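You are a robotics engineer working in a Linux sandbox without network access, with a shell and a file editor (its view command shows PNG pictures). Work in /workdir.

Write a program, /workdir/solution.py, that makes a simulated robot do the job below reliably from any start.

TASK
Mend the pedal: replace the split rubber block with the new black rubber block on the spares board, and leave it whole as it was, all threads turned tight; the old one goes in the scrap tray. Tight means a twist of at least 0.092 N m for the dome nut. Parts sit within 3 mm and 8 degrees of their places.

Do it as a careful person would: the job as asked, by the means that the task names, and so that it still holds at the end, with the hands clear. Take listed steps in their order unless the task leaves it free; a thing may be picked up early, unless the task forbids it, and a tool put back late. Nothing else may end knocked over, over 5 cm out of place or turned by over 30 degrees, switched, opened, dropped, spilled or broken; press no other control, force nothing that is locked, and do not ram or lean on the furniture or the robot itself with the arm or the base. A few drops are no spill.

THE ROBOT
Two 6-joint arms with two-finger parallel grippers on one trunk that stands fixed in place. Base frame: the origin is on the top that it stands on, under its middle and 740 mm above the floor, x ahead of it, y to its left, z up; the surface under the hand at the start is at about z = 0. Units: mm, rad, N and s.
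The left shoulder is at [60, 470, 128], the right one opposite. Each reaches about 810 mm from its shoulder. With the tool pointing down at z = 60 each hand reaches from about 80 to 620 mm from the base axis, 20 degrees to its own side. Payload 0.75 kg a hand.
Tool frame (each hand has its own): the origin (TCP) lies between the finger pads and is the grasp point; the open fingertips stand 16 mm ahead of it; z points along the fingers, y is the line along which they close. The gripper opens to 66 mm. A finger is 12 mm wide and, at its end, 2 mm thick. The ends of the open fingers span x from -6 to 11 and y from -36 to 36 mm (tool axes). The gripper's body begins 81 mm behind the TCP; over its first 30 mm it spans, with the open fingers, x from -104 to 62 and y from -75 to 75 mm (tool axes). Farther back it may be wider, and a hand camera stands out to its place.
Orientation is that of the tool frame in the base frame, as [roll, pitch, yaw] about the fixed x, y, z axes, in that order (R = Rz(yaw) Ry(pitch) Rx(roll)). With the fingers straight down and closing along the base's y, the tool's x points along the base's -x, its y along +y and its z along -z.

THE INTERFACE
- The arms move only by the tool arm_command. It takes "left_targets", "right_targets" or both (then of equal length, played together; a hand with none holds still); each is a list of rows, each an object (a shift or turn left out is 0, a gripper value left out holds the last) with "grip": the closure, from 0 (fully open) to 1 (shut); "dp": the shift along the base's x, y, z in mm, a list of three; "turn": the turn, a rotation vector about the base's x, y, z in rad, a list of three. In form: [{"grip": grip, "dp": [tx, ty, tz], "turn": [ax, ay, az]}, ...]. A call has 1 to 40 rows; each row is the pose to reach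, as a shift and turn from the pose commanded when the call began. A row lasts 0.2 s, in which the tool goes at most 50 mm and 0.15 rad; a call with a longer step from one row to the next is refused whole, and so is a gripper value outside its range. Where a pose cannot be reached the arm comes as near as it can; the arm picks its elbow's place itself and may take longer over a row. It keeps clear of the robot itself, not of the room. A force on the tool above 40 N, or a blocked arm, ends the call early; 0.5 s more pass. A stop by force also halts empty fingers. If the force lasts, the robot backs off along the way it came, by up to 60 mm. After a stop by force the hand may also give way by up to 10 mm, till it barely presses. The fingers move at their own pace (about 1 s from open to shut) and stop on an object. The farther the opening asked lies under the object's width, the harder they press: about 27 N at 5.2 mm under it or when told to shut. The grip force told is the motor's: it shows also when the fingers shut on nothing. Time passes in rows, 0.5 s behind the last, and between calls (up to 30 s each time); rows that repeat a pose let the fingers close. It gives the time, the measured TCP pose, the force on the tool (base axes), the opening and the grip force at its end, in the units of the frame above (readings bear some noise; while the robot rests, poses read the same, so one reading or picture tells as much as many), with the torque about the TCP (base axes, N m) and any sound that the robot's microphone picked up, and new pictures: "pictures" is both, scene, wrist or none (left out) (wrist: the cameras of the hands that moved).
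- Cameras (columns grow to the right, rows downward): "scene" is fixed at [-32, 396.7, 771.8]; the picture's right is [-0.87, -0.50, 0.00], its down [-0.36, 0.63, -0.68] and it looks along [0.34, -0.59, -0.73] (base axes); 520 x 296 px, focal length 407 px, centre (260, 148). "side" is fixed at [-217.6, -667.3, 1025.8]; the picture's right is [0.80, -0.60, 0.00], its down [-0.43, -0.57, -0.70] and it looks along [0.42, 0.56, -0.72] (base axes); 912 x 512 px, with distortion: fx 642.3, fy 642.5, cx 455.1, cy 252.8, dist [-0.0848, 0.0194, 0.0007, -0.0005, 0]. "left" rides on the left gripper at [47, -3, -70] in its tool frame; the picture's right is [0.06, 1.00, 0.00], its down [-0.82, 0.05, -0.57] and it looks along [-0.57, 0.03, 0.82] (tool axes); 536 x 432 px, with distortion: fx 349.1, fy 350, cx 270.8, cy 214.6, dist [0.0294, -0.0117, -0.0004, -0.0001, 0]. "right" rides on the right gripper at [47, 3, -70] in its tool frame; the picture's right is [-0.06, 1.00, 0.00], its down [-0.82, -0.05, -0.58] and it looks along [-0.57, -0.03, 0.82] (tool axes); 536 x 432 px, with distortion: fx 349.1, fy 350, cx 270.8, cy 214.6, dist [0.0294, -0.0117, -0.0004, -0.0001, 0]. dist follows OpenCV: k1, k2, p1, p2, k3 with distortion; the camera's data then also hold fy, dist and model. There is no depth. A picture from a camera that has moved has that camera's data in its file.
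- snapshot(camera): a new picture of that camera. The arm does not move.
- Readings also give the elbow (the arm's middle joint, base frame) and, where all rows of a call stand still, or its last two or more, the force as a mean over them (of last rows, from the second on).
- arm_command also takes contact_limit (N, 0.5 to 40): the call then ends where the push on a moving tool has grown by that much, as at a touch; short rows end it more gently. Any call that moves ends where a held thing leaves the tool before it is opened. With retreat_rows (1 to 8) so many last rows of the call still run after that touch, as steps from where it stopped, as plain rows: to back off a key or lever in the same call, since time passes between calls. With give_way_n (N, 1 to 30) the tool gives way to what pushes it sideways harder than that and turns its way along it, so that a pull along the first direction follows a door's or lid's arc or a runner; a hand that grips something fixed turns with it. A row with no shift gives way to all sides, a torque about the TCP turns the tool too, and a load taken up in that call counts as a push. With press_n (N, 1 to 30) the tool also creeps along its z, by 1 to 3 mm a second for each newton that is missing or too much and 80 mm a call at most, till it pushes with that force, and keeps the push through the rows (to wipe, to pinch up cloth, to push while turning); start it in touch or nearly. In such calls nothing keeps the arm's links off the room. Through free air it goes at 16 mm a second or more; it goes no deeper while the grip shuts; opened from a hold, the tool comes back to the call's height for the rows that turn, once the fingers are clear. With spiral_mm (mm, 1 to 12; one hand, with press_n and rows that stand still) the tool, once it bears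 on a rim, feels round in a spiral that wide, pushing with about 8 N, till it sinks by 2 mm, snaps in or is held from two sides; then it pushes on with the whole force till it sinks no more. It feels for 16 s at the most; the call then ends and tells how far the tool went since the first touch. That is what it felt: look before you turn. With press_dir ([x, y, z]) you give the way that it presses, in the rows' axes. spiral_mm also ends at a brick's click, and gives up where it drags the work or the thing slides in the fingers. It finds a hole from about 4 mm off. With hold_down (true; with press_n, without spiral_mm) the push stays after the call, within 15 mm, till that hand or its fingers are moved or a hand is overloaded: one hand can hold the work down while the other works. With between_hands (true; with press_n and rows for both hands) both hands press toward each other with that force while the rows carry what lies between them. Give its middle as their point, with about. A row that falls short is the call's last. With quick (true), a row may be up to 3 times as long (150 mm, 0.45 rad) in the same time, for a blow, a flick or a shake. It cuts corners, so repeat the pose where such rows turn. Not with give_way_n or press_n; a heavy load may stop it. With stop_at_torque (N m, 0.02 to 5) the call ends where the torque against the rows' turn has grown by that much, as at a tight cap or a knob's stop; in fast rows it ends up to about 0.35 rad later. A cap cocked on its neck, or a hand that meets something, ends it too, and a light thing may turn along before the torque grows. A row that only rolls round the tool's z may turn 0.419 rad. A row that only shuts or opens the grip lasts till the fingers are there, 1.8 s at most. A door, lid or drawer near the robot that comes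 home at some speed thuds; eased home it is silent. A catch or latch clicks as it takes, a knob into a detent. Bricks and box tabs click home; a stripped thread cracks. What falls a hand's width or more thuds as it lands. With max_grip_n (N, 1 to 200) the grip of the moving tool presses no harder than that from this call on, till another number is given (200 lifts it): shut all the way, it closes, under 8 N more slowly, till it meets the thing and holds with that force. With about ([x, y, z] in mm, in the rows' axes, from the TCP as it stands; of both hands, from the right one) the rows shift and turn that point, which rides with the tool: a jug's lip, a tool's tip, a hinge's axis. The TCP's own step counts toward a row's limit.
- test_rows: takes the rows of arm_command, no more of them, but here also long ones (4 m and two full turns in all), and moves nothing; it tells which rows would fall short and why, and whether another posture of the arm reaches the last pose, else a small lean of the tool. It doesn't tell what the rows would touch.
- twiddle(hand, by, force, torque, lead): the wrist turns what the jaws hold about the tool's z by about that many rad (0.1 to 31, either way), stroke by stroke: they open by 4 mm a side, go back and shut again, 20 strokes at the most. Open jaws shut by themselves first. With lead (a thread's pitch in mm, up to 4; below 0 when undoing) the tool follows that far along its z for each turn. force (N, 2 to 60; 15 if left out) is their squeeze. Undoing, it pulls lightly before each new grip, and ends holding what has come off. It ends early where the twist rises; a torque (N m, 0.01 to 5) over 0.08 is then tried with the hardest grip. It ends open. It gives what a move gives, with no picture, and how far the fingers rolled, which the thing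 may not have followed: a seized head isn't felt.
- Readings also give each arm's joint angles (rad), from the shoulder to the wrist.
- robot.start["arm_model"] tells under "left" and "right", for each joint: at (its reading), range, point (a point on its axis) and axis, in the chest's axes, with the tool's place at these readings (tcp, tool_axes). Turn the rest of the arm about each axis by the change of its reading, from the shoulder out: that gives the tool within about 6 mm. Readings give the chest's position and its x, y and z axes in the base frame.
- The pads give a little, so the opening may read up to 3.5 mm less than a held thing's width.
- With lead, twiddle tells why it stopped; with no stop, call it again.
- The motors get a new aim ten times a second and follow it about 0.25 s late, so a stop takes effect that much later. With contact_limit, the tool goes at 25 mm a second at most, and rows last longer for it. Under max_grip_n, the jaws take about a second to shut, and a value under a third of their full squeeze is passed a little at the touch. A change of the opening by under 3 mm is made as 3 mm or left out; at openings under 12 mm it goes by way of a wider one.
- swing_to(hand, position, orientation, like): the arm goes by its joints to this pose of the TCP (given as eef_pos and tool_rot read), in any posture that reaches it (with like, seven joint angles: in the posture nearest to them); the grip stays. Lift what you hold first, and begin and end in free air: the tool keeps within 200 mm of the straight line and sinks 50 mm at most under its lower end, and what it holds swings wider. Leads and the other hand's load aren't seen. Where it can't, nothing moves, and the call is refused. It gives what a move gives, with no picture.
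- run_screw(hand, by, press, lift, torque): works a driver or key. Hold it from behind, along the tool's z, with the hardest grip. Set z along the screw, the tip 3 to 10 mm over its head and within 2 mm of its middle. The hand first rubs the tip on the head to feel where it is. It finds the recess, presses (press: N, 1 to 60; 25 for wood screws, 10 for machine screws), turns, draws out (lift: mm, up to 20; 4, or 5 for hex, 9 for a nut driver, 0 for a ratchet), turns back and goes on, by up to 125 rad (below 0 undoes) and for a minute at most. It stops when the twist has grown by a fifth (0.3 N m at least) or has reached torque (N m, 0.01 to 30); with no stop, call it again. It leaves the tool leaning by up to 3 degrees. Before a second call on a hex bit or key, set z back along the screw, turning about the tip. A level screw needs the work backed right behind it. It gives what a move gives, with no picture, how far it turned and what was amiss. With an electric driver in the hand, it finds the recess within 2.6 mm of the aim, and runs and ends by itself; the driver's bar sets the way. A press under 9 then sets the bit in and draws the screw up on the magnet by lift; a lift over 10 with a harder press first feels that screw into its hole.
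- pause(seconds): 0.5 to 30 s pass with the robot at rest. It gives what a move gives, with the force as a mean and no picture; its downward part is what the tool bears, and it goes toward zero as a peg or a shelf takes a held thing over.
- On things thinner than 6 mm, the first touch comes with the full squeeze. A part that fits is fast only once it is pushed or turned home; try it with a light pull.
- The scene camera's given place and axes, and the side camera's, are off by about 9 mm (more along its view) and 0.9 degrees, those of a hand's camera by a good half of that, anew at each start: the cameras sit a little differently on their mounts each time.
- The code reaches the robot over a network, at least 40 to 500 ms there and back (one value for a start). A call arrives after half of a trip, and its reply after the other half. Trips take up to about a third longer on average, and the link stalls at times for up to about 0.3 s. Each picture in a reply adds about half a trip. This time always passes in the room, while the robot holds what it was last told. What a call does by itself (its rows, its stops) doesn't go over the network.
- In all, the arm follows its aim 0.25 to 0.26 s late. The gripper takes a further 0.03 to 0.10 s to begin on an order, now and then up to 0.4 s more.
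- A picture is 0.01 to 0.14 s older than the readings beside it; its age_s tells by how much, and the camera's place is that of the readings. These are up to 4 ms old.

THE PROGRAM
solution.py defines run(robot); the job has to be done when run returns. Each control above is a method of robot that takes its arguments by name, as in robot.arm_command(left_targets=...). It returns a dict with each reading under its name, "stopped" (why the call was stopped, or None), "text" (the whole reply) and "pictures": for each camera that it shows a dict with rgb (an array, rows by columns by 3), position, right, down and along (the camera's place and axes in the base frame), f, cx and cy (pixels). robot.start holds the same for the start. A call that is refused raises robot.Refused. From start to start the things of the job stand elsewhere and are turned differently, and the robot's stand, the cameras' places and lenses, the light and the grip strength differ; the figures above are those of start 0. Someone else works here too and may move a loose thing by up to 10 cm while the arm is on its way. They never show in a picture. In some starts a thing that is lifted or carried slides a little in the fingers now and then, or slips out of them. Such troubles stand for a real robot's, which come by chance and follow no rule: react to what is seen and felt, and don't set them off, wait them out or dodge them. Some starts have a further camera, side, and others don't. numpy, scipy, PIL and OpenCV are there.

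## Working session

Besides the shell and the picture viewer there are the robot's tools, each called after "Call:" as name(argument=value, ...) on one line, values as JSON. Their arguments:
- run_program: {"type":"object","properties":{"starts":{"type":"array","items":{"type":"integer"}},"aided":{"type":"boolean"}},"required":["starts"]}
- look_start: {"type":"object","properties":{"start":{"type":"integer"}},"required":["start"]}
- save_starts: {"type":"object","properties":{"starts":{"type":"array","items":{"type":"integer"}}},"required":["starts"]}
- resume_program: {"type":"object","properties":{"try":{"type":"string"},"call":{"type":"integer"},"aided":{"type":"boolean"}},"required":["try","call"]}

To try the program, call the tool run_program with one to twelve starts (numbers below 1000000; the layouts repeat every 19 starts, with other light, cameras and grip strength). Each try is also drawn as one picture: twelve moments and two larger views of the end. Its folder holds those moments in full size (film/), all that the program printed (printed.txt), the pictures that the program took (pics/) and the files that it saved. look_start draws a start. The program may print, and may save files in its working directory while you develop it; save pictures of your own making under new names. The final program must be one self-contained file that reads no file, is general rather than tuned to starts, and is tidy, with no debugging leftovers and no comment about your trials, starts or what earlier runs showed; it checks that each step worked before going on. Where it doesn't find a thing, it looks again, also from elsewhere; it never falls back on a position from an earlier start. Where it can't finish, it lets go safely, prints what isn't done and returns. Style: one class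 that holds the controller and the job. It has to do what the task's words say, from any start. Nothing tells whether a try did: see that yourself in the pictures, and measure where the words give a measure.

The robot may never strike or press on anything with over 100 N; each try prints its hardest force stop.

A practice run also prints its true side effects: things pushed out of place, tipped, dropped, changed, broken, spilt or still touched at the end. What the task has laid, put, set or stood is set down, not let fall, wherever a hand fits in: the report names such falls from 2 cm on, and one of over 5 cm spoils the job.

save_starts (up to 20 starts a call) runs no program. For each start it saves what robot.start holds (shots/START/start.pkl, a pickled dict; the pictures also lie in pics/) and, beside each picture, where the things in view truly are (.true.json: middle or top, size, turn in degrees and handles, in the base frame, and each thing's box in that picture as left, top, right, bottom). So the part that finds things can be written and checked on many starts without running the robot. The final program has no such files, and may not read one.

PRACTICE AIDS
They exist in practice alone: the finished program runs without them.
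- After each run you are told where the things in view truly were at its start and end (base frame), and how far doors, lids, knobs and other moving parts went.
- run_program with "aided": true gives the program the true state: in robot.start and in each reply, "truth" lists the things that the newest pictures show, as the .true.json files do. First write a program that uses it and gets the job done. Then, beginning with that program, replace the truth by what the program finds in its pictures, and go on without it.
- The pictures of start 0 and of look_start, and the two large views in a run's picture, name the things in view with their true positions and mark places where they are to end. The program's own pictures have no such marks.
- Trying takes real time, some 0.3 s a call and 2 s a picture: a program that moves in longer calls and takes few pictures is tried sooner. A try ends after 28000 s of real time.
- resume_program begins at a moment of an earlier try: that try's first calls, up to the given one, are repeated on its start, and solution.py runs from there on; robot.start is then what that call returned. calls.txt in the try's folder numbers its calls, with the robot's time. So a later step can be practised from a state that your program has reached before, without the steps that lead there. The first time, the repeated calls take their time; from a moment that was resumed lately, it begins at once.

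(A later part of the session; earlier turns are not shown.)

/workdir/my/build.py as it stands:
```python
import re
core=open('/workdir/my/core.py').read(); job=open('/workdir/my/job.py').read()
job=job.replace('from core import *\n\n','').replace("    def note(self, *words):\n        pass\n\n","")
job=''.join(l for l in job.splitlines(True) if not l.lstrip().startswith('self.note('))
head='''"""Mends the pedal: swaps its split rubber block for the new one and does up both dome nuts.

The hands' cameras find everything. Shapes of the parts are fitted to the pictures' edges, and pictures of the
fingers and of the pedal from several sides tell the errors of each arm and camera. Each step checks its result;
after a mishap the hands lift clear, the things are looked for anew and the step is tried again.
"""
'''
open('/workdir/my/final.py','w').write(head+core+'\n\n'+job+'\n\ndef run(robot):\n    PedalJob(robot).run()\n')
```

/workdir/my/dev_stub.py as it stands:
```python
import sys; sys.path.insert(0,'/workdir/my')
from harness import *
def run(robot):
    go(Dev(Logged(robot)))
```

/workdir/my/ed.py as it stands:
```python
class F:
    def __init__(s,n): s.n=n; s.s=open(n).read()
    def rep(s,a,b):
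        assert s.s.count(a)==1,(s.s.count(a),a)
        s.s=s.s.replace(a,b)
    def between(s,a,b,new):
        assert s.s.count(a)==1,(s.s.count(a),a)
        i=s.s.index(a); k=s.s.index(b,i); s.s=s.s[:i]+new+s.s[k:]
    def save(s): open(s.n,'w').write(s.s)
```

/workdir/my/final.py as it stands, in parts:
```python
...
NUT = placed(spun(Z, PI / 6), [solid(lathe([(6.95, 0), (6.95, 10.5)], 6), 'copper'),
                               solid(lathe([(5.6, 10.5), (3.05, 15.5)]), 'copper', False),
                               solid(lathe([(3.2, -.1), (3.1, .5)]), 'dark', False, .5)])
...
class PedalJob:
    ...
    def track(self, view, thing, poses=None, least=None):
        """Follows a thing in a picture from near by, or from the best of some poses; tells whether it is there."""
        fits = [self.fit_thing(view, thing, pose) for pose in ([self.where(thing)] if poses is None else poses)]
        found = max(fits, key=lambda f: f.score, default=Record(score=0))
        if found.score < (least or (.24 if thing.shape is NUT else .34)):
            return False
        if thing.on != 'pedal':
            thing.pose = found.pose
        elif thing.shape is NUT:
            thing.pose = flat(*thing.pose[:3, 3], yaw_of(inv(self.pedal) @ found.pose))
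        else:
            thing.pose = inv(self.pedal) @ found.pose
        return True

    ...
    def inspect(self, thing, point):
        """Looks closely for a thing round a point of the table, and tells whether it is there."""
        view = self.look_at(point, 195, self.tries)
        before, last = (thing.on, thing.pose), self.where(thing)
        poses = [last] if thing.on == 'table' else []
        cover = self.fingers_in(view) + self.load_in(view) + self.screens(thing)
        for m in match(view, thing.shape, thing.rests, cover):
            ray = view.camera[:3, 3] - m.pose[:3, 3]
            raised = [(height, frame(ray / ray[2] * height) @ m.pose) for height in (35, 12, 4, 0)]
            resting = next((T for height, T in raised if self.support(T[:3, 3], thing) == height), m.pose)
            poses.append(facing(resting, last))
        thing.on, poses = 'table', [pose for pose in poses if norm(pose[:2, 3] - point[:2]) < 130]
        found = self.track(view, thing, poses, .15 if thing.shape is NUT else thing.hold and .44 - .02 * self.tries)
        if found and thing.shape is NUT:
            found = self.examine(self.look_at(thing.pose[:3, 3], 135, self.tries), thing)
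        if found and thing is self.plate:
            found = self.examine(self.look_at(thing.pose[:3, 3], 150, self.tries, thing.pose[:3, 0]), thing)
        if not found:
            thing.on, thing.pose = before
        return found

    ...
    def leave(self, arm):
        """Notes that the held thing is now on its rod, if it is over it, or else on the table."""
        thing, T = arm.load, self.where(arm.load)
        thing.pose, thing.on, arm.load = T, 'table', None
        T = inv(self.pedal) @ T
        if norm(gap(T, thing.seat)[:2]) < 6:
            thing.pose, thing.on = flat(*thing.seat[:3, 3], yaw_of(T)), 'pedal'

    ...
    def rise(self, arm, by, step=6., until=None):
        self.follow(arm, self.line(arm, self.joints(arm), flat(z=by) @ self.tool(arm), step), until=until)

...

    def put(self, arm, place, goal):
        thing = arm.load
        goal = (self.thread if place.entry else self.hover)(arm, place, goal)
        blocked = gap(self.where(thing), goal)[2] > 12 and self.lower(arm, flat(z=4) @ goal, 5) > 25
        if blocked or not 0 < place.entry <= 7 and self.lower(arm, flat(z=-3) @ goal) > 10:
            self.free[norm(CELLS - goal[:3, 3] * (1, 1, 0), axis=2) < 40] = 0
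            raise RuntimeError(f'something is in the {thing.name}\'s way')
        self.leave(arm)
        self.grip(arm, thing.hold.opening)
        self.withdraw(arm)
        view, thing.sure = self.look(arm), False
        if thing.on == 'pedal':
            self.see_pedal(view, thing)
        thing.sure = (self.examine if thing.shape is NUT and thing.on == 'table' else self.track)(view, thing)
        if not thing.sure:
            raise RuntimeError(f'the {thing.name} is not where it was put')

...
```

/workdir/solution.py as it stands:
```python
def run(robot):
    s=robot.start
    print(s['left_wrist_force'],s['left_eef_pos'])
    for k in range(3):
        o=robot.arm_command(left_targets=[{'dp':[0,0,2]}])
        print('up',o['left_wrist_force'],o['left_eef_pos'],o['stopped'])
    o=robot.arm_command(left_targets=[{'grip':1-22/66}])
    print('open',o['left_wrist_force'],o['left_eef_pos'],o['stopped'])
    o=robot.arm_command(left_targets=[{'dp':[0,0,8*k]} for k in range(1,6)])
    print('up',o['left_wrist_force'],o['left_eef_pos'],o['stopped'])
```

```bash
cd /workdir; cp my/old/final_049.py solution.py; cd my; cat > /tmp/e.py <<'E'
from ed import F
f=F('job.py')
f.rep('''        if found.score < (least or (.24 if thing.shape is NUT else .34)):
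''','''        if found.score < (least or (.24 if thing.shape is NUT else .2 if thing is self.tray else .34)):
''')
f.rep('''        found = self.track(view, thing, poses, .15 if thing.shape is NUT else thing.hold and .44 - .02 * self.tries)
''','''        least = .15 if thing.shape is NUT else .3 if thing is self.plate else thing.hold and .44 - .02 * self.tries
        found = self.track(view, thing, poses, least)
''')
f.rep('''    def put(self, arm, place, goal):
''','''    def ease(self, arm):
        """Takes the arm's push off a thing that it has set down, so that the opening fingers don't sink."""
        for _ in range(3):
            if self.reading[arm.name + '_wrist_force'][2] > 8:
                self.rise(arm, .5)

    def put(self, arm, place, goal):
''')
f.rep('''            raise RuntimeError(f'something is in the {thing.name}\\'s way')
        self.leave(arm)
''','''            raise RuntimeError(f'something is in the {thing.name}\\'s way')
        if not place.entry:
            self.ease(arm)
        self.leave(arm)
''')
f.save()
E
PYTHONPATH=. python /tmp/e.py && python build.py && awk 'length>120' final.py && python lint.py; diff final.py old/final_049.py; cp dev_stub.py ../solution.py
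```

```text
unused method __init__
table_plan unused {'count'}
fingers_in unused {'self'}
swing unused {'self'}
reach unused {'self'}
allowed unused {'self'}
roll unused {'self'}
home unused {'self'}
load_in unused {'self'}
lift_for unused {'self'}
1008c1008
<         if found.score < (least or (.24 if thing.shape is NUT else .2 if thing is self.tray else .34)):
---
>         if found.score < (least or (.24 if thing.shape is NUT else .34)):
1073,1074c1073
<         least = .15 if thing.shape is NUT else .3 if thing is self.plate else thing.hold and .44 - .02 * self.tries
<         found = self.track(view, thing, poses, least)
---
>         found = self.track(view, thing, poses, .15 if thing.shape is NUT else thing.hold and .44 - .02 * self.tries)
1352,1357d1350
<     def ease(self, arm):
<         """Takes the arm's push off a thing that it has set down, so that the opening fingers don't sink."""
<         for _ in range(3):
<             if self.reading[arm.name + '_wrist_force'][2] > 8:
<                 self.rise(arm, .5)
< 
1365,1366d1357
<         if not place.entry:
<             self.ease(arm)
```

Call:
run_program(starts=[4008,4009,4010,201])

```text
start 4008: the program ran to its end; ended at 724 s after 405 calls; force stops 0; side effects: none; picture: runs/054_start4008/film.png
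truly, at the start (base frame, mm): pedal holder middle [360.0, 34.0, 67.0], turned -87.0 degrees; black rubber block middle [358.0, 68.0, 88.0], turned -87.0 degrees; black rubber block middle [315.0, 190.0, 45.0], turned -128.0 degrees; pedal end plate middle [360.0, 34.0, 126.0], turned -87.0 degrees; dome nut middle [358.0, 68.0, 132.0], turned -87.0 degrees; dome nut middle [362.0, 0.0, 132.0], turned -87.0 degrees; split rubber block middle [362.0, 0.0, 88.0], turned -87.0 degrees; scrap tray top [245.0, -137.0, 4.0], turned -92.0 degrees; scrap tray middle [245.0, -137.0, 15.0], turned -92.0 degrees; spares board middle [268.0, 223.0, 16.0], turned -84.0 degrees; pedal leaflet middle [542.0, 20.0, 133.0], turned -89.0 degrees; folded orange t-shirt middle [360.0, 457.0, 31.0], turned -89.0 degrees; folded orange t-shirt middle [368.0, 462.0, 10.0], turned -91.0 degrees; folded blue shorts middle [361.0, -460.0, 24.0], turned -89.0 degrees
truly, at the end (base frame, mm): pedal holder middle [360.0, 34.0, 67.0], turned -87.0 degrees; black rubber block middle [358.0, 67.0, 88.0], turned -87.0 degrees; black rubber block middle [362.0, -1.0, 88.0], turned 3.0 degrees; pedal end plate middle [333.0, 40.0, 41.0], turned -87.0 degrees; dome nut middle [249.0, 5.0, 8.0], turned -151.0 degrees; dome nut middle [190.0, 44.0, 8.0], turned -44.0 degrees; split rubber block middle [244.0, -136.0, 37.0], turned 44.0 degrees; scrap tray top [245.0, -137.0, 4.0], turned -92.0 degrees; folded blue shorts middle [361.0, -460.0, 24.0], turned -89.0 degrees; folded orange t-shirt middle [360.0, 457.0, 31.0], turned -89.0 degrees; folded blue shorts middle [367.0, -454.0, 8.0], turned -91.0 degrees; spares board middle [268.0, 223.0, 16.0], turned -84.0 degrees; scrap tray middle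 [245.0, -137.0, 15.0], turned -92.0 degrees; orange t-shirt middle [634.0, -355.0, 35.0], its own corners (two of the hem, then the upper outer ends) [[553.0, -350.0, 2.0], [629.0, -332.0, 1.0], [650.0, -453.0, 1.0], [573.0, -282.0, 3.0]], the middle of its top edge [726.0, -407.0, 2.0], 17% lying open; blue shorts middle [622.0, 416.0, 34.0], its own corners (two of the hem, then the upper outer ends) [[573.0, 425.0, 1.0], [580.0, 306.0, 1.0], [688.0, 294.0, 4.0], [714.0, 443.0, 3.0]], the middle of its top edge [642.0, 338.0, 1.0], 18% lying open
Trouble: the end plate has slipped out.
Trouble: the left arm was stopped: stopped in row 14 (left hand): the arm was blocked (hand on something outside); the commanded pose is now the measured one.
Trouble: the pedal is not where it was.
Trouble: the pedal is not where it was.
Trouble: the pedal is not where it was.
Trouble: the pedal is not where it was.
Trouble: the pedal is not where it was.
Not done: fit the end plate; fasten the second nut; fasten the first nut.

start 4009: the program ran to its end; ended at 1095 s after 562 calls; force stops 0; side effects: none; picture: runs/054_start4009/film.png
truly, at the start (base frame, mm): pedal holder middle [328.0, 15.0, 67.0], turned -75.0 degrees; black rubber block middle [319.0, 48.0, 88.0], turned -75.0 degrees; black rubber block middle [365.0, 123.0, 33.0], turned -129.0 degrees; pedal end plate middle [328.0, 15.0, 126.0], turned -75.0 degrees; dome nut middle [319.0, 48.0, 132.0], turned -75.0 degrees; dome nut middle [337.0, -18.0, 132.0], turned -75.0 degrees; split rubber block middle [337.0, -18.0, 88.0], turned -75.0 degrees; scrap tray top [281.0, -192.0, 4.0], turned -92.0 degrees; spares board middle [252.0, 207.0, 16.0], turned -88.0 degrees; scrap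 tray middle [281.0, -192.0, 15.0], turned -92.0 degrees; pedal leaflet middle [537.0, -6.0, 133.0], turned -87.0 degrees; folded orange t-shirt middle [360.0, 457.0, 31.0], turned -89.0 degrees; folded blue shorts middle [361.0, -460.0, 24.0], turned -89.0 degrees
truly, at the end (base frame, mm): pedal holder middle [328.0, 15.0, 67.0], turned -75.0 degrees; black rubber block middle [319.0, 48.0, 88.0], turned -75.0 degrees; black rubber block middle [337.0, -19.0, 88.0], turned -75.0 degrees; pedal end plate middle [327.0, 15.0, 126.0], turned -75.0 degrees; dome nut middle [319.0, 48.0, 132.0], turned 53.0 degrees; dome nut middle [337.0, -18.0, 132.0], turned -165.0 degrees; split rubber block middle [279.0, -193.0, 37.0], turned 43.0 degrees; scrap tray top [281.0, -192.0, 4.0], turned -92.0 degrees; folded orange t-shirt middle [360.0, 457.0, 31.0], turned -89.0 degrees; folded blue shorts middle [361.0, -460.0, 24.0], turned -89.0 degrees; folded orange t-shirt middle [368.0, 462.0, 10.0], turned -91.0 degrees; folded blue shorts middle [367.0, -454.0, 8.0], turned -91.0 degrees; spares board middle [252.0, 207.0, 16.0], turned -88.0 degrees; scrap tray middle [281.0, -192.0, 15.0], turned -92.0 degrees; blue shorts middle [622.0, 416.0, 34.0], its own corners (two of the hem, then the upper outer ends) [[573.0, 425.0, 1.0], [580.0, 306.0, 1.0], [688.0, 294.0, 4.0], [714.0, 443.0, 3.0]], the middle of its top edge [642.0, 338.0, 1.0], 18% lying open; orange t-shirt middle [634.0, -355.0, 35.0], its own corners (two of the hem, then the upper outer ends) [[553.0, -350.0, 2.0], [629.0, -332.0, 1.0], [650.0, -453.0, 1.0], [573.0, -282.0, 3.0]], the middle of its top edge [726.0, -407.0, 2.0], 17% lying open
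Trouble: the left arm was stopped: stopped in row 12 (left hand): the held thing left the tool; the commanded pose is now the measured one.
Trouble: the left arm fell short.
The second dome nut is tight at about 0.20 N m.
The first dome nut is tight at about 0.17 N m.
The pedal is mended.

start 4010: the program ran to its end; ended at 969 s after 511 calls; force stops 0; side effects: none; picture: runs/054_start4010/film.png
truly, at the start (base frame, mm): pedal holder middle [182.0, 14.0, 67.0], turned -64.0 degrees; black rubber block middle [167.0, 45.0, 88.0], turned -64.0 degrees; black rubber block middle [385.0, 148.0, 33.0], turned -15.0 degrees; pedal end plate middle [182.0, 14.0, 126.0], turned -64.0 degrees; dome nut middle [167.0, 45.0, 132.0], turned -64.0 degrees; dome nut middle [197.0, -16.0, 132.0], turned -64.0 degrees; split rubber block middle [197.0, -16.0, 88.0], turned -64.0 degrees; scrap tray top [273.0, -174.0, 4.0], turned -100.0 degrees; scrap tray middle [273.0, -174.0, 15.0], turned -100.0 degrees; spares board middle [277.0, 221.0, 16.0], turned -85.0 degrees; pedal leaflet middle [534.0, 38.0, 133.0], turned -93.0 degrees
truly, at the end (base frame, mm): pedal holder middle [182.0, 14.0, 67.0], turned -64.0 degrees; black rubber block middle [167.0, 45.0, 88.0], turned -64.0 degrees; black rubber block middle [196.0, -17.0, 88.0], turned 25.0 degrees; pedal end plate middle [181.0, 14.0, 127.0], turned -65.0 degrees; dome nut middle [167.0, 45.0, 132.0], turned -69.0 degrees; dome nut middle [197.0, -17.0, 132.0], turned 74.0 degrees; split rubber block middle [270.0, -174.0, 37.0], turned -145.0 degrees; scrap tray top [273.0, -174.0, 4.0], turned -100.0 degrees; folded orange t-shirt middle [359.0, 457.0, 31.0], turned -89.0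 degrees; folded blue shorts middle [361.0, -460.0, 24.0], turned -89.0 degrees; folded blue shorts middle [367.0, -454.0, 8.0], turned -91.0 degrees; folded orange t-shirt middle [368.0, 462.0, 10.0], turned -91.0 degrees; spares board middle [277.0, 221.0, 16.0], turned -85.0 degrees; scrap tray middle [273.0, -174.0, 15.0], turned -100.0 degrees; blue shorts middle [622.0, 417.0, 34.0], its own corners (two of the hem, then the upper outer ends) [[573.0, 425.0, 1.0], [580.0, 306.0, 1.0], [687.0, 295.0, 4.0], [713.0, 443.0, 3.0]], the middle of its top edge [642.0, 338.0, 1.0], 18% lying open; orange t-shirt middle [634.0, -355.0, 35.0], its own corners (two of the hem, then the upper outer ends) [[553.0, -350.0, 2.0], [629.0, -332.0, 1.0], [650.0, -453.0, 1.0], [573.0, -282.0, 3.0]], the middle of its top edge [726.0, -407.0, 2.0], 17% lying open
The second dome nut is tight at about 0.15 N m.
The first dome nut is tight at about 0.19 N m.
The pedal is mended.

start 201: the program ran to its end; ended at 934 s after 556 calls; force stops 0; side effects: none; picture: runs/054_start201/film.png
truly, at the start (base frame, mm): pedal holder middle [131.0, 74.0, 67.0], turned -76.0 degrees; black rubber block middle [122.0, 107.0, 88.0], turned -76.0 degrees; black rubber block middle [224.0, 114.0, 12.0], turned -12.0 degrees; pedal end plate middle [131.0, 74.0, 126.0], turned -76.0 degrees; dome nut middle [122.0, 107.0, 132.0], turned -76.0 degrees; dome nut middle [139.0, 41.0, 132.0], turned -76.0 degrees; split rubber block middle [139.0, 41.0, 88.0], turned -76.0 degrees; scrap tray top [219.0, -108.0, 4.0], turned -76.0 degrees; spares board middle [246.0, 258.0, 16.0], turned -91.0 degrees; folded blue shorts middle [311.0, -410.0, 24.0], turned -89.0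 degrees; pedal leaflet middle [475.0, 98.0, 133.0], turned -94.0 degrees; folded blue shorts middle [317.0, -404.0, 8.0], turned -91.0 degrees; folded orange t-shirt middle [310.0, 507.0, 31.0], turned -89.0 degrees; folded orange t-shirt middle [318.0, 512.0, 10.0], turned -91.0 degrees; blue shorts middle [572.0, 466.0, 34.0], its own corners (two of the hem, then the upper outer ends) [[523.0, 475.0, 1.0], [530.0, 356.0, 1.0], [638.0, 344.0, 4.0], [664.0, 493.0, 3.0]], the middle of its top edge [592.0, 388.0, 1.0], 18% lying open; orange t-shirt middle [584.0, -305.0, 35.0], its own corners (two of the hem, then the upper outer ends) [[503.0, -300.0, 2.0], [579.0, -282.0, 1.0], [600.0, -403.0, 1.0], [523.0, -232.0, 3.0]], the middle of its top edge [676.0, -357.0, 2.0], 17% lying open
truly, at the end (base frame, mm): pedal holder middle [131.0, 74.0, 67.0], turned -76.0 degrees; black rubber block middle [122.0, 107.0, 88.0], turned -76.0 degrees; black rubber block middle [138.0, 41.0, 88.0], turned 103.0 degrees; pedal end plate middle [130.0, 75.0, 126.0], turned -76.0 degrees; dome nut middle [122.0, 107.0, 132.0], turned -150.0 degrees; dome nut middle [139.0, 41.0, 132.0], turned -132.0 degrees; split rubber block middle [219.0, -109.0, 37.0], turned -121.0 degrees; scrap tray top [219.0, -108.0, 4.0], turned -76.0 degrees; folded blue shorts middle [311.0, -410.0, 24.0], turned -89.0 degrees; folded orange t-shirt middle [310.0, 507.0, 31.0], turned -89.0 degrees; folded blue shorts middle [317.0, -404.0, 8.0], turned -91.0 degrees; folded orange t-shirt middle [318.0, 512.0, 10.0], turned -91.0 degrees; spares board middle [246.0, 258.0, 16.0], turned -91.0 degrees; blue shorts middle [572.0, 466.0, 34.0], its own corners (two of the hem, then the upper outer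 ends) [[523.0, 475.0, 1.0], [530.0, 356.0, 1.0], [638.0, 344.0, 4.0], [664.0, 493.0, 3.0]], the middle of its top edge [592.0, 388.0, 1.0], 18% lying open; orange t-shirt middle [584.0, -305.0, 35.0], its own corners (two of the hem, then the upper outer ends) [[503.0, -300.0, 2.0], [579.0, -282.0, 1.0], [600.0, -403.0, 1.0], [523.0, -232.0, 3.0]], the middle of its top edge [676.0, -357.0, 2.0], 17% lying open; scrap tray middle [219.0, -108.0, 15.0], turned -76.0 degrees
The second dome nut is tight at about 0.24 N m.
The first dome nut is tight at about 0.18 N m.
The pedal is mended.
```

View /workdir/runs/054_start4008/film.png

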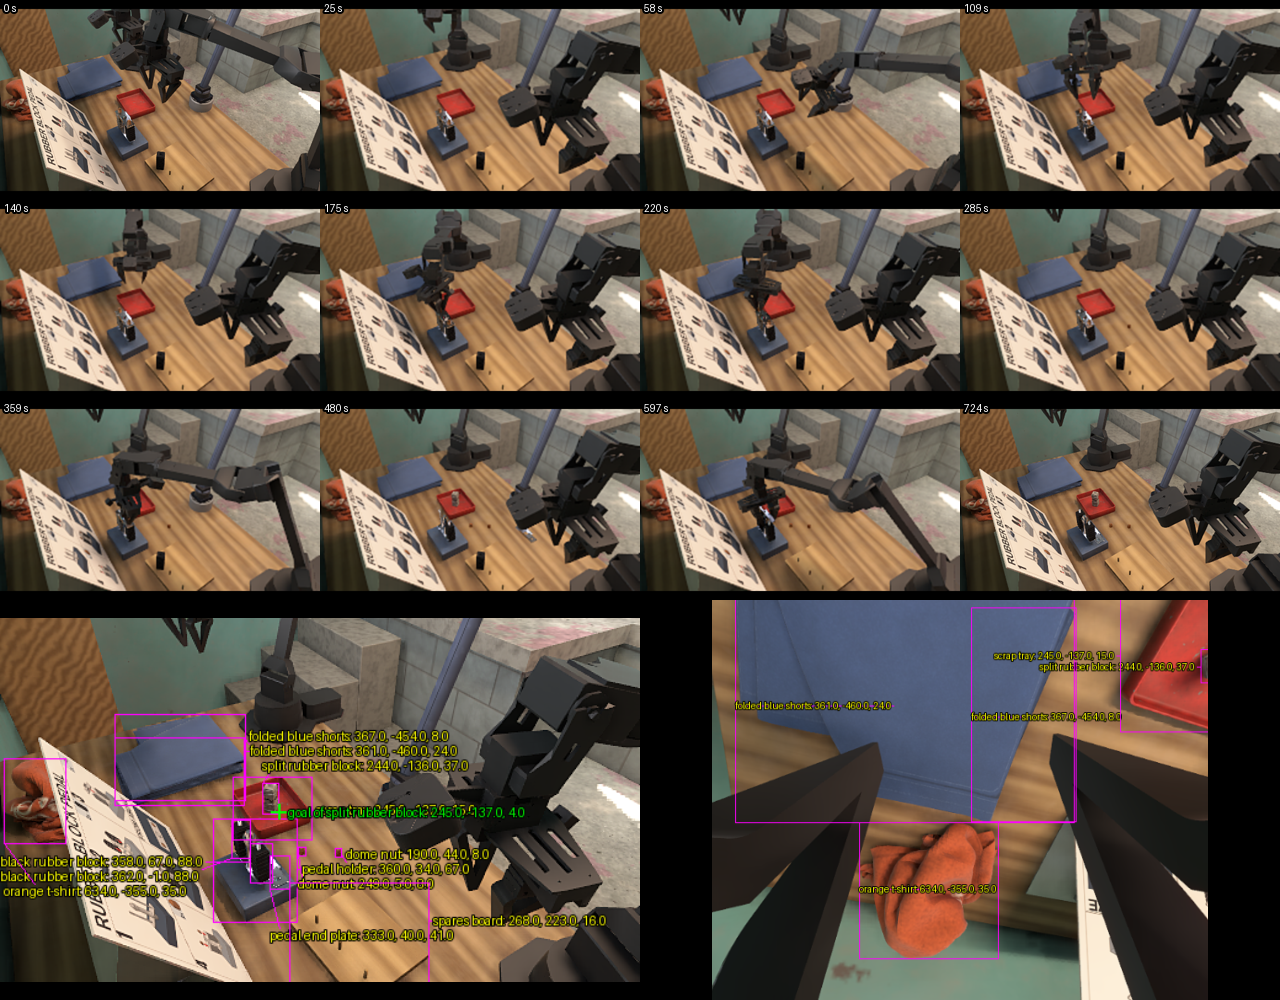

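```bash
cd /workdir; cp my/old/final_049.py solution.py; cd runs; n=$(grep -n "STEP 8" 054_start4008/log.txt | cut -d: -f1); tail -n +$n 054_start4008/log.txt | cut -c1-210 | head -120
```

```text
STEP 8 put_on ['end plate'] after call 282 t 540.7
    grasp end plate left [ 0. -0.  0.] [ 0.   0.  19.2]
#283 arm l r40  t 549.9 p [100.7, 147.1, 161.9] F [0.8, -0.5, 0.9] Tz -0.03 w 40.2 g 0.0 q6 -0.119 
#284 arm l r5  t 551.5 p [102.2, 133.7, 70.3] F [0.4, -1.2, 1.8] Tz -0.02 w 40.2 g 0.1 q6 -0.12 
#285 arm l r2  t 552.5 p [99.3, 157.6, 69.0] F [0.7, -1.9, 0.5] Tz 0.0 w 40.2 g 0.0 q6 -0.155 
    go [-0.3   0.26  0.43  0.63  0.   -0.01] lag [  6. -96. -75.  -0. 140.  -2.]
#286 snapshot {'camera': 'left'}
    fit end plate 0.68 182 0.88 [ 0.22 -1.42 -0.97 -0.06 -0.   -0.08] 1.0
#287 arm l r2  t 553.8 p [99.8, 153.1, 42.6] F [-0.4, -0.5, 2.2] Tz -0.04 w 40.2 g 0.0 q6 -0.155 
    go [ 0.04  3.06  1.39 -0.39 -0.09  0.12] lag [  5. -78. -60.   4. 135.  -4.]
#288 arm l r1  t 554.5 p [100.2, 156.9, 43.3] F [1.3, -4.1, -0.5] Tz -0.01 w 40.2 g 0.2 q6 -0.15 
    go [-0.46 -0.71  0.57 -0.08 -0.02 -0.31] lag [   5. -111.  -61.    4.  135.   -5.]
#289 snapshot {'camera': 'left'}
    fit end plate 0.7 213 0.88 [ 0.27  0.13 -0.51 -0.13 -0.02  0.38] 1.0
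#290 arm l r4  t 556.2 p [101.1, 152.9, 18.8] F [0.7, 2.7, 10.6] Tz -0.09 w 40.2 g 0.0 q6 -0.15 
    go [-0.4   3.12 -0.28  0.09 -0.01  0.09] lag [  3. -85. -49.   5. 130. -10.]
#291 arm l r1  t 556.9 p [101.3, 155.3, 18.6] F [0.6, -3.2, -0.3] Tz 0.03 w 40.2 g 0.1 q6 -0.141 
    go [-0.59  0.72 -0.31  0.68  0.1  -0.38] lag [   1. -112.  -57.    7.  145.   -4.]
#292 arm l r1  t 557.7 p [101.1, 156.2, 18.9] F [0.1, 3.9, 4.3] Tz -0.03 w 40.2 g 0.1 q6 -0.155 
    go [-0.49 -0.21 -0.28 -0.44  0.09  0.6 ] lag [ -0. -84. -63.   2. 141.  -4.]
#293 snapshot {'camera': 'left'}
    fit end plate 0.69 256 0.87 [-0.44  0.36  0.71  0.03 -0.05 -0.43] 1.0
#294 arm l r1  t 558.8 p [99.5, 156.0, 19.1] F [-0.9, 1.4, 1.2] Tz 0.0 w 28.0 g 32.5 q6 -0.155 
#295 arm l r5  t 560.4 p [99.5, 161.2, 42.6] F [-0.7, 0.6, -2.9] Tz 0.01 w 28.0 g 33.2 q6 -0.148 
#296 arm l r26  t 566.3 p [350.8, 67.6, 190.8] F [-2.5, 4.1, -3.2] Tz 0.02 w 28.0 g 32.5 q6 -0.621 
#297 arm l r4  t 567.9 p [365.0, 52.9, 172.3] F [0.2, -1.2, 0.7] Tz -0.01 w 28.0 g 32.9 q6 -0.621 
    go [ 2.56 -6.85  5.4  -0.42 -0.32 -0.02] lag [   6.  123. -409.   -9.  262.  -13.]
#298 arm l r2  t 568.8 p [362.8, 55.6, 155.2] F [-2.7, 5.8, 2.4] Tz 0.04 w 28.0 g 33.4 q6 -0.616 
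    go [ 4.81 -9.72 23.54 -3.33 -2.18 -0.24] lag [  -3.  133. -403.   -8.  268.  -11.]
#299 arm l r4  t 570.2 p [363.6, 53.9, 153.8] F [3.5, -4.0, 6.0] Tz 0.03 w 28.0 g 32.7 q6 -0.623 
    go [ 4.06 -8.01 24.85 -2.98 -1.98  0.22] lag [  -6.  109. -407.  -11.  264.  -13.]
#300 arm l r4  t 571.6 p [361.8, 53.8, 154.0] F [2.8, -0.8, 6.7] Tz 0.02 w 28.0 g 33.1 q6 -0.618 
    go [ 5.92 -7.9  24.84 -3.29 -2.34  0.03] lag [  -5.  109. -393.  -11.  252.  -17.]
#301 arm l r4  t 573.0 p [362.0, 53.3, 154.0] F [-0.8, 1.5, 3.2] Tz 0.01 w 28.0 g 32.6 q6 -0.614 
    go [ 5.82 -7.42 24.79 -3.26 -2.3  -0.19] lag [  -2.  109. -391.  -10.  248.  -13.]
#302 arm l r4  t 574.4 p [362.3, 52.5, 153.6] F [1.8, -2.2, 6.0] Tz 0.07 w 28.0 g 33.0 q6 -0.623 
    go [ 5.44 -6.58 25.1  -2.97 -2.15  0.36] lag [   0.  112. -393.  -10.  253.  -10.]
#303 snapshot {'camera': 'left'}
    load 0.7 227 [ 0.26 -0.03 -1.11 -0.03 -3.01  0.36]
    pedal 0.82 98 [0.08 0.34 0.14 0.12 0.31 0.25]
    hover [-5.67  7.11 -7.09 -0.54  1.46 -0.92]
#304 arm l r2  t 575.7 p [364.0, 49.8, 153.4] F [-2.0, 3.4, 23.8] Tz 0.01 w 28.0 g 33.7 q6 -0.59 
    go [ 4.13 -4.29  7.14 -1.36 -1.08 -0.63] lag [  -2.  141. -354.   -3.  232.   -5.]
#305 arm l r2  t 576.7 p [364.1, 49.5, 153.2] F [-0.2, -0.6, 21.4] Tz 0.2 w 28.0 g 32.7 q6 -0.592 
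    go [ 4.15 -4.02  7.31 -1.36 -0.85 -0.6 ] lag [   2.  128. -343.   -2.  230.   13.]
#306 arm l r2  t 577.7 p [364.2, 49.3, 153.0] F [-1.8, 0.9, 21.8] Tz 0.22 w 28.0 g 33.0 q6 -0.604 
    go [ 4.02 -3.82  7.47 -1.27 -0.8   0.21] lag [   8.  140. -357.   -4.  236.   14.]
#307 arm l r2  t 578.7 p [364.6, 49.3, 153.1] F [-2.5, 0.0, 27.1] Tz 0.17 w 28.0 g 33.0 q6 -0.609 
    go [ 3.62 -3.81  7.47 -1.35 -1.19  0.5 ] lag [  10.  145. -344.   -5.  230.    6.]
#308 arm l r2  t 579.6 p [364.5, 48.7, 152.3] F [-8.2, 8.6, 21.8] Tz -0.09 w 28.0 g 33.0 q6 -0.609 
    go [ 3.79 -3.22  8.41 -1.69 -1.37  0.43] lag [  10.  137. -307.    2.  211.   -8.]
#309 arm l r2  t 580.6 p [366.4, 46.8, 148.2] F [-3.8, 0.7, 20.7] Tz -0.01 w 28.0 g 32.5 q6 -0.602 
    go [ 1.94 -1.33 12.32 -1.15 -0.86  0.05] lag [  11.  129. -328.    4.  221.   -7.]
#310 snapshot {'camera': 'left'}
    load 0.71 273 [ 1.23  0.08 -5.61  0.13 -0.37 -0.2 ]
    pedal 0.82 68 [-0.55 -0.21  0.43  0.09 -0.25 -0.26]
    hover [-1.26  2.5  -7.05 -0.44  0.43  0.42]
#311 arm l r1  t 581.7 p [366.6, 46.8, 134.3] F [-4.9, 3.0, 18.4] Tz 0.03 w 24.5 g 33.2 q6 -0.607 
    go [ 1.18 -2.56 21.32 -2.1  -1.37  0.03] lag [   7.  140. -339.    1.  239.    1.]
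#312 arm l r3  t 582.9 p [366.1, 49.4, 134.2] F [-0.2, 0.2, 1.4] Tz 0.01 w 24.5 g 32.7 q6 -0.609 
    go [ 1.56 -5.19 21.52 -2.57 -1.53 -0.01] lag [   4.   95. -353.   -3.  244.   -3.]
#313 arm l r3  t 584.0 p [365.6, 50.3, 134.0] F [6.6, -7.6, 5.2] Tz 0.01 w 24.5 g 33.2 q6 -0.609 
    go [ 2.03 -6.1  21.7  -2.57 -1.54  0.01] lag [   2.   87. -367.   -9.  252.   -9.]
#314 arm l r3  t 585.2 p [365.3, 51.3, 133.9] F [7.1, -7.2, 4.3] Tz 0.0 w 24.5 g 33.3 q6 -0.607 
    go [ 2.15 -7.1  21.82 -2.34 -1.65 -0.2 ] lag [  -4.   91. -386.   -9.  258.  -11.]
#315 arm l r3  t 586.4 p [364.9, 52.5, 133.9] F [5.2, -3.0, 5.2] Tz -0.01 w 24.5 g 32.7 q6 -0.604 
    go [ 2.48 -8.31 21.95 -2.89 -1.94 -0.4 ] lag [  -8.   88. -375.   -9.  246.   -7.]
#316 arm l r3  t 587.5 p [365.1, 52.2, 133.9] F [6.5, -1.8, 4.5] Tz 0.03 w 24.5 g 33.1 q6 -0.604 
    go [ 2.34 -7.99 21.84 -2.76 -1.66 -0.4 ] lag [ -11.   86. -382.  -13.  249.    0.]
#317 snapshot {'camera': 'left'}
    other 0.3 0.52
    load 0.52 251 [  0.89  -0.25 -12.51  -0.11  -6.54  -0.73]
    pedal 0.5 110 [ 0.36  0.44 -0.62 -0.02  0.1   0.1 ]
    hover [-2.96  7.56 -8.58 -4.48  0.6   1.06]
#318 arm l r2  t 589.5 p [365.3, 50.9, 133.6] F [-0.6, 5.9, -2.0] Tz 0.05 w 24.5 g 33.7 q6 -0.597 
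    go [ 2.91 -6.07  8.45 -1.13 -1.03 -0.54] lag [ -15.  101. -368.   -3.  236.    9.]
#319 arm l r2  t 590.5 p [365.5, 49.6, 133.0] F [1.6, 2.0, 15.8] Tz 0.11 w 24.1 g 33.2 q6 -0.599 
    go [ 2.86 -4.74  8.95 -1.64 -0.57 -0.26] lag [ -12.  110. -349.  -10.  228.   18.]
#320 arm l r2  t 591.5 p [365.5, 49.2, 133.1] F [1.9, 1.6, 16.6] Tz 0.12 w 24.5 g 33.0 q6 -0.6 
    go [ 2.92 -4.37  8.91 -1.64 -0.74 -0.25] lag [  -7.  113. -346.  -18.  229.   24.]
#321 arm l r2  t 592.5 p [365.6, 49.1, 133.1] F [1.5, 0.8, 17.5] Tz 0.17 w 24.1 g 32.9 q6 -0.606 
    go [ 2.77 -4.26  8.96 -1.4  -1.    0.05] lag [  -5.  115. -342.  -18.  229.   23.]
#322 arm l r2  t 593.4 p [365.6, 48.8, 133.1] F [0.9, 3.8, 12.7] Tz 0.07 w 24.1 g 33.3 q6 -0.611 
    go [ 2.83 -3.99  8.94 -1.32 -0.99  0.34] lag [  -6.  119. -346.  -13.  237.   15.]
#323 arm l r2  t 594.4 p [365.6, 48.9, 133.1] F [3.7, 1.0, 18.3] Tz 0.0 w 24.1 g 32.7 q6 -0.611 
    go [ 2.76 -4.07  9.   -1.52 -1.22  0.17] lag [  -7.  122. -334.  -11.  229.    4.]
#324 snapshot {'camera': 'left'}
    TROUBLE the end plate has slipped out
#325 pause {'seconds': 0.5}
#326 arm l r1  t 597.0 p [360.3, 46.9, 108.4] F [-1.0, 3.9, 0.3] Tz 0.0 w 30.8 g 1.9 q6 -0.607 
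#327 arm l r17  t 600.2 p [361.1, 51.5, 126.9] F [2.2, -2.3, 0.7] Tz 0.05 w 31.1 g 2.5 q6 -0.602 !! stopped in row 14 (left hand): the arm was blocked (hand on something outside); the commanded pose is now the 
    TROUBLE the left arm was stopped: stopped in row 14 (left hand): the arm was blocked (hand on something outside); the commanded pose is now the measured one
#328 pause {'seconds': 0.5}
#329 arm l r1  t 602.2 p [360.1, 51.2, 126.9] F [1.6, -2.8, 0.4] Tz -0.02 w 37.1 g 0.1 q6 -0.604 
#330 arm l r15  t 605.9 p [363.1, 49.4, 231.6] F [-0.1, -0.4, -1.3] Tz -0.01 w 37.1 g 0.0 q6 -0.607 
#331 swi l r0  t 606.7 p [363.1, 48.4, 228.6] F [-0.1, 1.5, 1.0] Tz 0.05 w 37.1 g 0.0 q6 -0.607 
#332 arm r r1  t 607.7 p [282.8, -394.5, 305.5] F [-0.4, -0.1, 0.1] Tz 0.02 w 46.2 g 0.1 q6 0.058 
#333 swi r r0  t 608.5 p [282.8, -394.5, 305.4] F [0.5, 0.1, 1.5] Tz 0.01 w 46.2 g 0.2 q6 0.058 
#334 arm l r10  t 611.8 p [328.4, 113.3, 231.7] F [1.6, -1.9, 1.3] Tz 0.0 w 66.1 g 0.1 q6 -0.155 
#335 snapshot {'camera': 'left'}
#336 arm l r10  t 615.3 p [349.8, 65.6, 193.9] F [-2.7, 3.6, -1.2] Tz 0.0 w 66.1 g 0.0 q6 0.414 
#337 snapshot {'camera': 'left'}
    pedal 0.66 338 [-1.    0.08 -0.36  0.08  0.05  0.18]
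    fit end plate 0.37 241 0.75 [-0.34 -0.71  3.43 -0.05 -0.48  1.6 ] 1.0
    grasp end plate left [ 0.   -0.    3.14] [ 0.   0.  19.2]
#338 arm l r26  t 621.6 p [365.6, 43.8, 192.7] F [-2.0, 3.0, -2.1] Tz -0.01 w 40.9 g 0.1 q6 2.555 
#339 arm l r1  t 622.4 p [367.2, 46.0, 191.3] F [5.6, -6.0, 1.8] Tz 0.0 w 40.9 g 0.1 q6 2.555 
    go [-0.63  0.03  5.12 -0.42 -0.27 -0.16] lag [  4. -45.  -5.   5.   0.  -6.]
#340 arm l r1  t 623.3 p [367.2, 46.6, 197.5] F [0.9, -1.0, -2.0] Tz 0.0 w 40.9 g 0.0 q6 2.555 
    go [-0.66 -0.57 -1.22  0.08  0.03 -0.16] lag [ -0. -44. -17.   4.   5.   0.]
#341 snapshot {'camera': 'left'}
    pedal 0.36 342 [ 0.22 -0.97 -0.16 -0.29 -0.18  0.  ]
#342 arm l r2  t 624.5 p [368.5, 44.5, 174.7] F [-1.4, 2.6, -0.3] Tz 0.03 w 40.9 g 0.0 q6 2.553 
    go [-1.58  0.73 -3.02  0.42  0.5   0.06] lag [ -3. -13.   7.   1.  -4.  -1.]
#343 arm l r1  t 625.2 p [365.6, 45.2, 169.0] F [-0.6, 0.9, 0.3] Tz -0.04 w 40.9 g 0.2 q6 2.557 
    go [ 1.35 -0.01  2.97 -0.35 -0.2   0.05] lag [ -1. -12.  -5.  -3.   5.  -4.]
#344 snapshot {'camera': 'left'}
    pedal 0.32 389 [-0.75  0.03 -0.17  0.25 -0.52  0.02]
    TROUBLE the pedal is not where it was
#345 pause {'seconds': 0.5}
```

```bash
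cd /workdir/runs; grep -n "lag" ../my/job.py | head -3; awk '/^#/{last=$0} /STEP/{print} / lag /{ if (last ~ / arm l /) {split(last,a," "); sub(/.*lag/,""); print a[1],a[4],a[7],a[8],a[9],a[10],$0}}' 054_start4008/log.txt | cut -c1-120 | head -90
```

```text
249:            self.note('go', off * (1, 1, 1, 57, 57, 57), 'lag', ((arm.aim - self.motors(arm)[0]) * 1e3).round())
STEP 0 get_ready [] after call 0 t 0.0
STEP 1 find ['scrap tray'] after call 56 t 132.2
STEP 2 find ['new block'] after call 58 t 139.6
STEP 3 take_off ['first dome nut'] after call 61 t 152.8
STEP 4 take_off ['second dome nut'] after call 131 t 275.6
#134 r1 p [365.2, 77.8, 191.3]  [ -2. -40. -16.  -4.   1.   1.]
#135 r1 p [364.3, 79.3, 195.9]  [ -1. -42. -18.  -3.   7.  -1.]
#137 r2 p [364.3, 78.7, 173.0]  [  3. -48.   8.  -3. -10.   0.]
#138 r1 p [365.4, 79.9, 170.8]  [  4. -44.   4.  -2.  -6.   3.]
#140 r4 p [365.0, 80.6, 146.5]  [  1. -42.   2.   1.  -3.   1.]
#141 r1 p [364.7, 80.9, 146.2]  [ -2. -12. -10.   1.   5.   1.]
#142 r1 p [364.4, 80.4, 146.6]  [ -4.  -5. -12.  -0.   4.  -3.]
#143 r1 p [364.4, 80.4, 146.1]  [-4. -7. -6. -2. -3. -0.]
#161 r1 p [364.3, 80.4, 147.3]  [ -0.  -9. -17.  -4.   8.   4.]
#162 r1 p [363.9, 79.9, 148.7]  [  2.  -6. -12.  -3.   2.  -3.]
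#180 r1 p [258.4, 19.7, 41.2]  [  3. -24.   1.  -4.  -1.   1.]
#181 r1 p [258.9, 20.0, 43.4]  [  2. -46. -11.   0.   2.   2.]
#183 r3 p [260.3, 18.6, 30.7]  [ 2. -8.  4. -3. -6.  1.]
#184 r1 p [259.2, 19.3, 26.5]  [ 0. -5. -1. -4. -0. -0.]
STEP 5 take_off ['end plate'] after call 190 t 400.1
#192 r1 p [368.0, 46.6, 190.8]  [  2.   2. -14.  -3.   4.  -2.]
#194 r2 p [369.4, 47.0, 166.4]  [ -2. -11.   6.  -0.  -6.   2.]
#195 r1 p [367.4, 45.6, 163.4]  [ -4. -55.   8.  -5.  -8.  -3.]
#196 r1 p [366.4, 46.6, 171.7]  [ -2. -52.   8.   1. -11.  -3.]
#198 r4 p [367.0, 46.4, 143.9]  [  2. -46.   1.   4.  -5.  -1.]
#199 r1 p [367.5, 47.3, 143.2]  [  3. -32.  -1.   1.  -2.  -1.]
#204 r1 p [98.5, 160.2, 43.0]  [ -1.  -6.   7.  -3. -11.  -1.]
#206 r3 p [98.7, 162.7, 26.4]  [  1.  -3.   3.   1. -11.  -5.]
#207 r1 p [99.8, 162.0, 25.6]  [ 1. -6. -8. -1. -5. -3.]
#208 r1 p [98.5, 161.4, 26.5]  [  1. -20. -12.  -1.   1.   2.]
#209 r1 p [99.2, 161.5, 26.6]  [  0. -28. -10.   5.   1.  -2.]
STEP 6 scrap ['split block'] after call 214 t 430.9
STEP 7 put_on ['new block'] after call 243 t 474.5
#246 r1 p [337.1, 183.4, 121.5]  [  3. -42.  -2.  -2.   7.   6.]
#247 r1 p [337.1, 183.5, 124.2]  [  4. -43.  -8.   2.   1.   1.]
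#249 r2 p [330.0, 190.2, 101.5]  [  3. -44.   7.  -1.  -6.  -3.]
#251 r4 p [321.2, 197.4, 78.4]  [ -3. -40.   4.  -1.  -5.   6.]
#252 r1 p [319.8, 195.7, 78.4]  [ -1. -21.  -6.   0.  -3.   3.]
#253 r1 p [320.9, 196.0, 78.4]  [ 4. -6. -9.  2.  0. -2.]
#259 r1 p [365.6, 34.6, 210.0]  [ -3.  -7. -14.  -5.  -0.  -7.]
#260 r1 p [365.5, 33.6, 210.6]  [  1. -44.  -2.  -1.  -3.  -3.]
#261 r1 p [366.8, 36.6, 214.7]  [  3. -41.  -7.   2.  -0.  -5.]
#263 r3 p [369.7, 15.4, 214.7]  [ -3.  -2. -26.   0.  12.  -3.]
#264 r1 p [369.5, 13.8, 213.3]  [ -2.  -1. -25.  -3.  13.  -0.]
#266 r2 p [369.3, 13.1, 200.1]  [-2. -6. -3. -1. -2.  1.]
#267 r1 p [369.2, 13.4, 198.6]  [  3. -42.   2.  -3.  -4.  -1.]
#268 r1 p [369.8, 14.1, 196.0]  [  4. -47.   1.  -1.  -2.  -5.]
#269 r1 p [369.9, 15.3, 199.3]  [  3. -45.  -4.  -3.   1.  -3.]
#271 r1 p [368.8, 16.1, 203.2]  [ -4.  -0. -28.  -0.  11.  -5.]
#272 r1 p [369.7, 14.4, 202.3]  [ -3.   2. -28.   2.  12.  -5.]
#273 r1 p [370.3, 13.6, 198.8]  [ -1.  -4. -12.  -1.   5.   2.]
#274 r1 p [369.1, 14.5, 198.1]  [ -0. -42.  -9.  -4.   2.   6.]
STEP 8 put_on ['end plate'] after call 282 t 540.7
#285 r2 p [99.3, 157.6, 69.0]  [  6. -96. -75.  -0. 140.  -2.]
#287 r2 p [99.8, 153.1, 42.6]  [  5. -78. -60.   4. 135.  -4.]
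#288 r1 p [100.2, 156.9, 43.3]  [   5. -111.  -61.    4.  135.   -5.]
#290 r4 p [101.1, 152.9, 18.8]  [  3. -85. -49.   5. 130. -10.]
#291 r1 p [101.3, 155.3, 18.6]  [   1. -112.  -57.    7.  145.   -4.]
#292 r1 p [101.1, 156.2, 18.9]  [ -0. -84. -63.   2. 141.  -4.]
#297 r4 p [365.0, 52.9, 172.3]  [   6.  123. -409.   -9.  262.  -13.]
#298 r2 p [362.8, 55.6, 155.2]  [  -3.  133. -403.   -8.  268.  -11.]
#299 r4 p [363.6, 53.9, 153.8]  [  -6.  109. -407.  -11.  264.  -13.]
#300 r4 p [361.8, 53.8, 154.0]  [  -5.  109. -393.  -11.  252.  -17.]
#301 r4 p [362.0, 53.3, 154.0]  [  -2.  109. -391.  -10.  248.  -13.]
#302 r4 p [362.3, 52.5, 153.6]  [   0.  112. -393.  -10.  253.  -10.]
#304 r2 p [364.0, 49.8, 153.4]  [  -2.  141. -354.   -3.  232.   -5.]
#305 r2 p [364.1, 49.5, 153.2]  [   2.  128. -343.   -2.  230.   13.]
#306 r2 p [364.2, 49.3, 153.0]  [   8.  140. -357.   -4.  236.   14.]
#307 r2 p [364.6, 49.3, 153.1]  [  10.  145. -344.   -5.  230.    6.]
#308 r2 p [364.5, 48.7, 152.3]  [  10.  137. -307.    2.  211.   -8.]
#309 r2 p [366.4, 46.8, 148.2]  [  11.  129. -328.    4.  221.   -7.]
#311 r1 p [366.6, 46.8, 134.3]  [   7.  140. -339.    1.  239.    1.]
#312 r3 p [366.1, 49.4, 134.2]  [   4.   95. -353.   -3.  244.   -3.]
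#313 r3 p [365.6, 50.3, 134.0]  [   2.   87. -367.   -9.  252.   -9.]
#314 r3 p [365.3, 51.3, 133.9]  [  -4.   91. -386.   -9.  258.  -11.]
#315 r3 p [364.9, 52.5, 133.9]  [  -8.   88. -375.   -9.  246.   -7.]
#316 r3 p [365.1, 52.2, 133.9]  [ -11.   86. -382.  -13.  249.    0.]
#318 r2 p [365.3, 50.9, 133.6]  [ -15.  101. -368.   -3.  236.    9.]
#319 r2 p [365.5, 49.6, 133.0]  [ -12.  110. -349.  -10.  228.   18.]
#320 r2 p [365.5, 49.2, 133.1]  [  -7.  113. -346.  -18.  229.   24.]
#321 r2 p [365.6, 49.1, 133.1]  [  -5.  115. -342.  -18.  229.   23.]
#322 r2 p [365.6, 48.8, 133.1]  [  -6.  119. -346.  -13.  237.   15.]
#323 r2 p [365.6, 48.9, 133.1]  [  -7.  122. -334.  -11.  229.    4.]
#339 r1 p [367.2, 46.0, 191.3]  [  4. -45.  -5.   5.   0.  -6.]
#340 r1 p [367.2, 46.6, 197.5]  [ -0. -44. -17.   4.   5.   0.]
#342 r2 p [368.5, 44.5, 174.7]  [ -3. -13.   7.   1.  -4.  -1.]
#343 r1 p [365.6, 45.2, 169.0]  [ -1. -12.  -5.  -3.   5.  -4.]
#354 r1 p [367.3, 43.9, 191.6]  [ -3.  -3. -10.  -2.   2.   1.]
#355 r1 p [366.1, 45.5, 193.8]  [  4. -46.  -5.  -2.  -2.  -4.]
#357 r2 p [370.2, 46.5, 171.8]  [  4. -13.   3.  -3.  -5.   6.]
```

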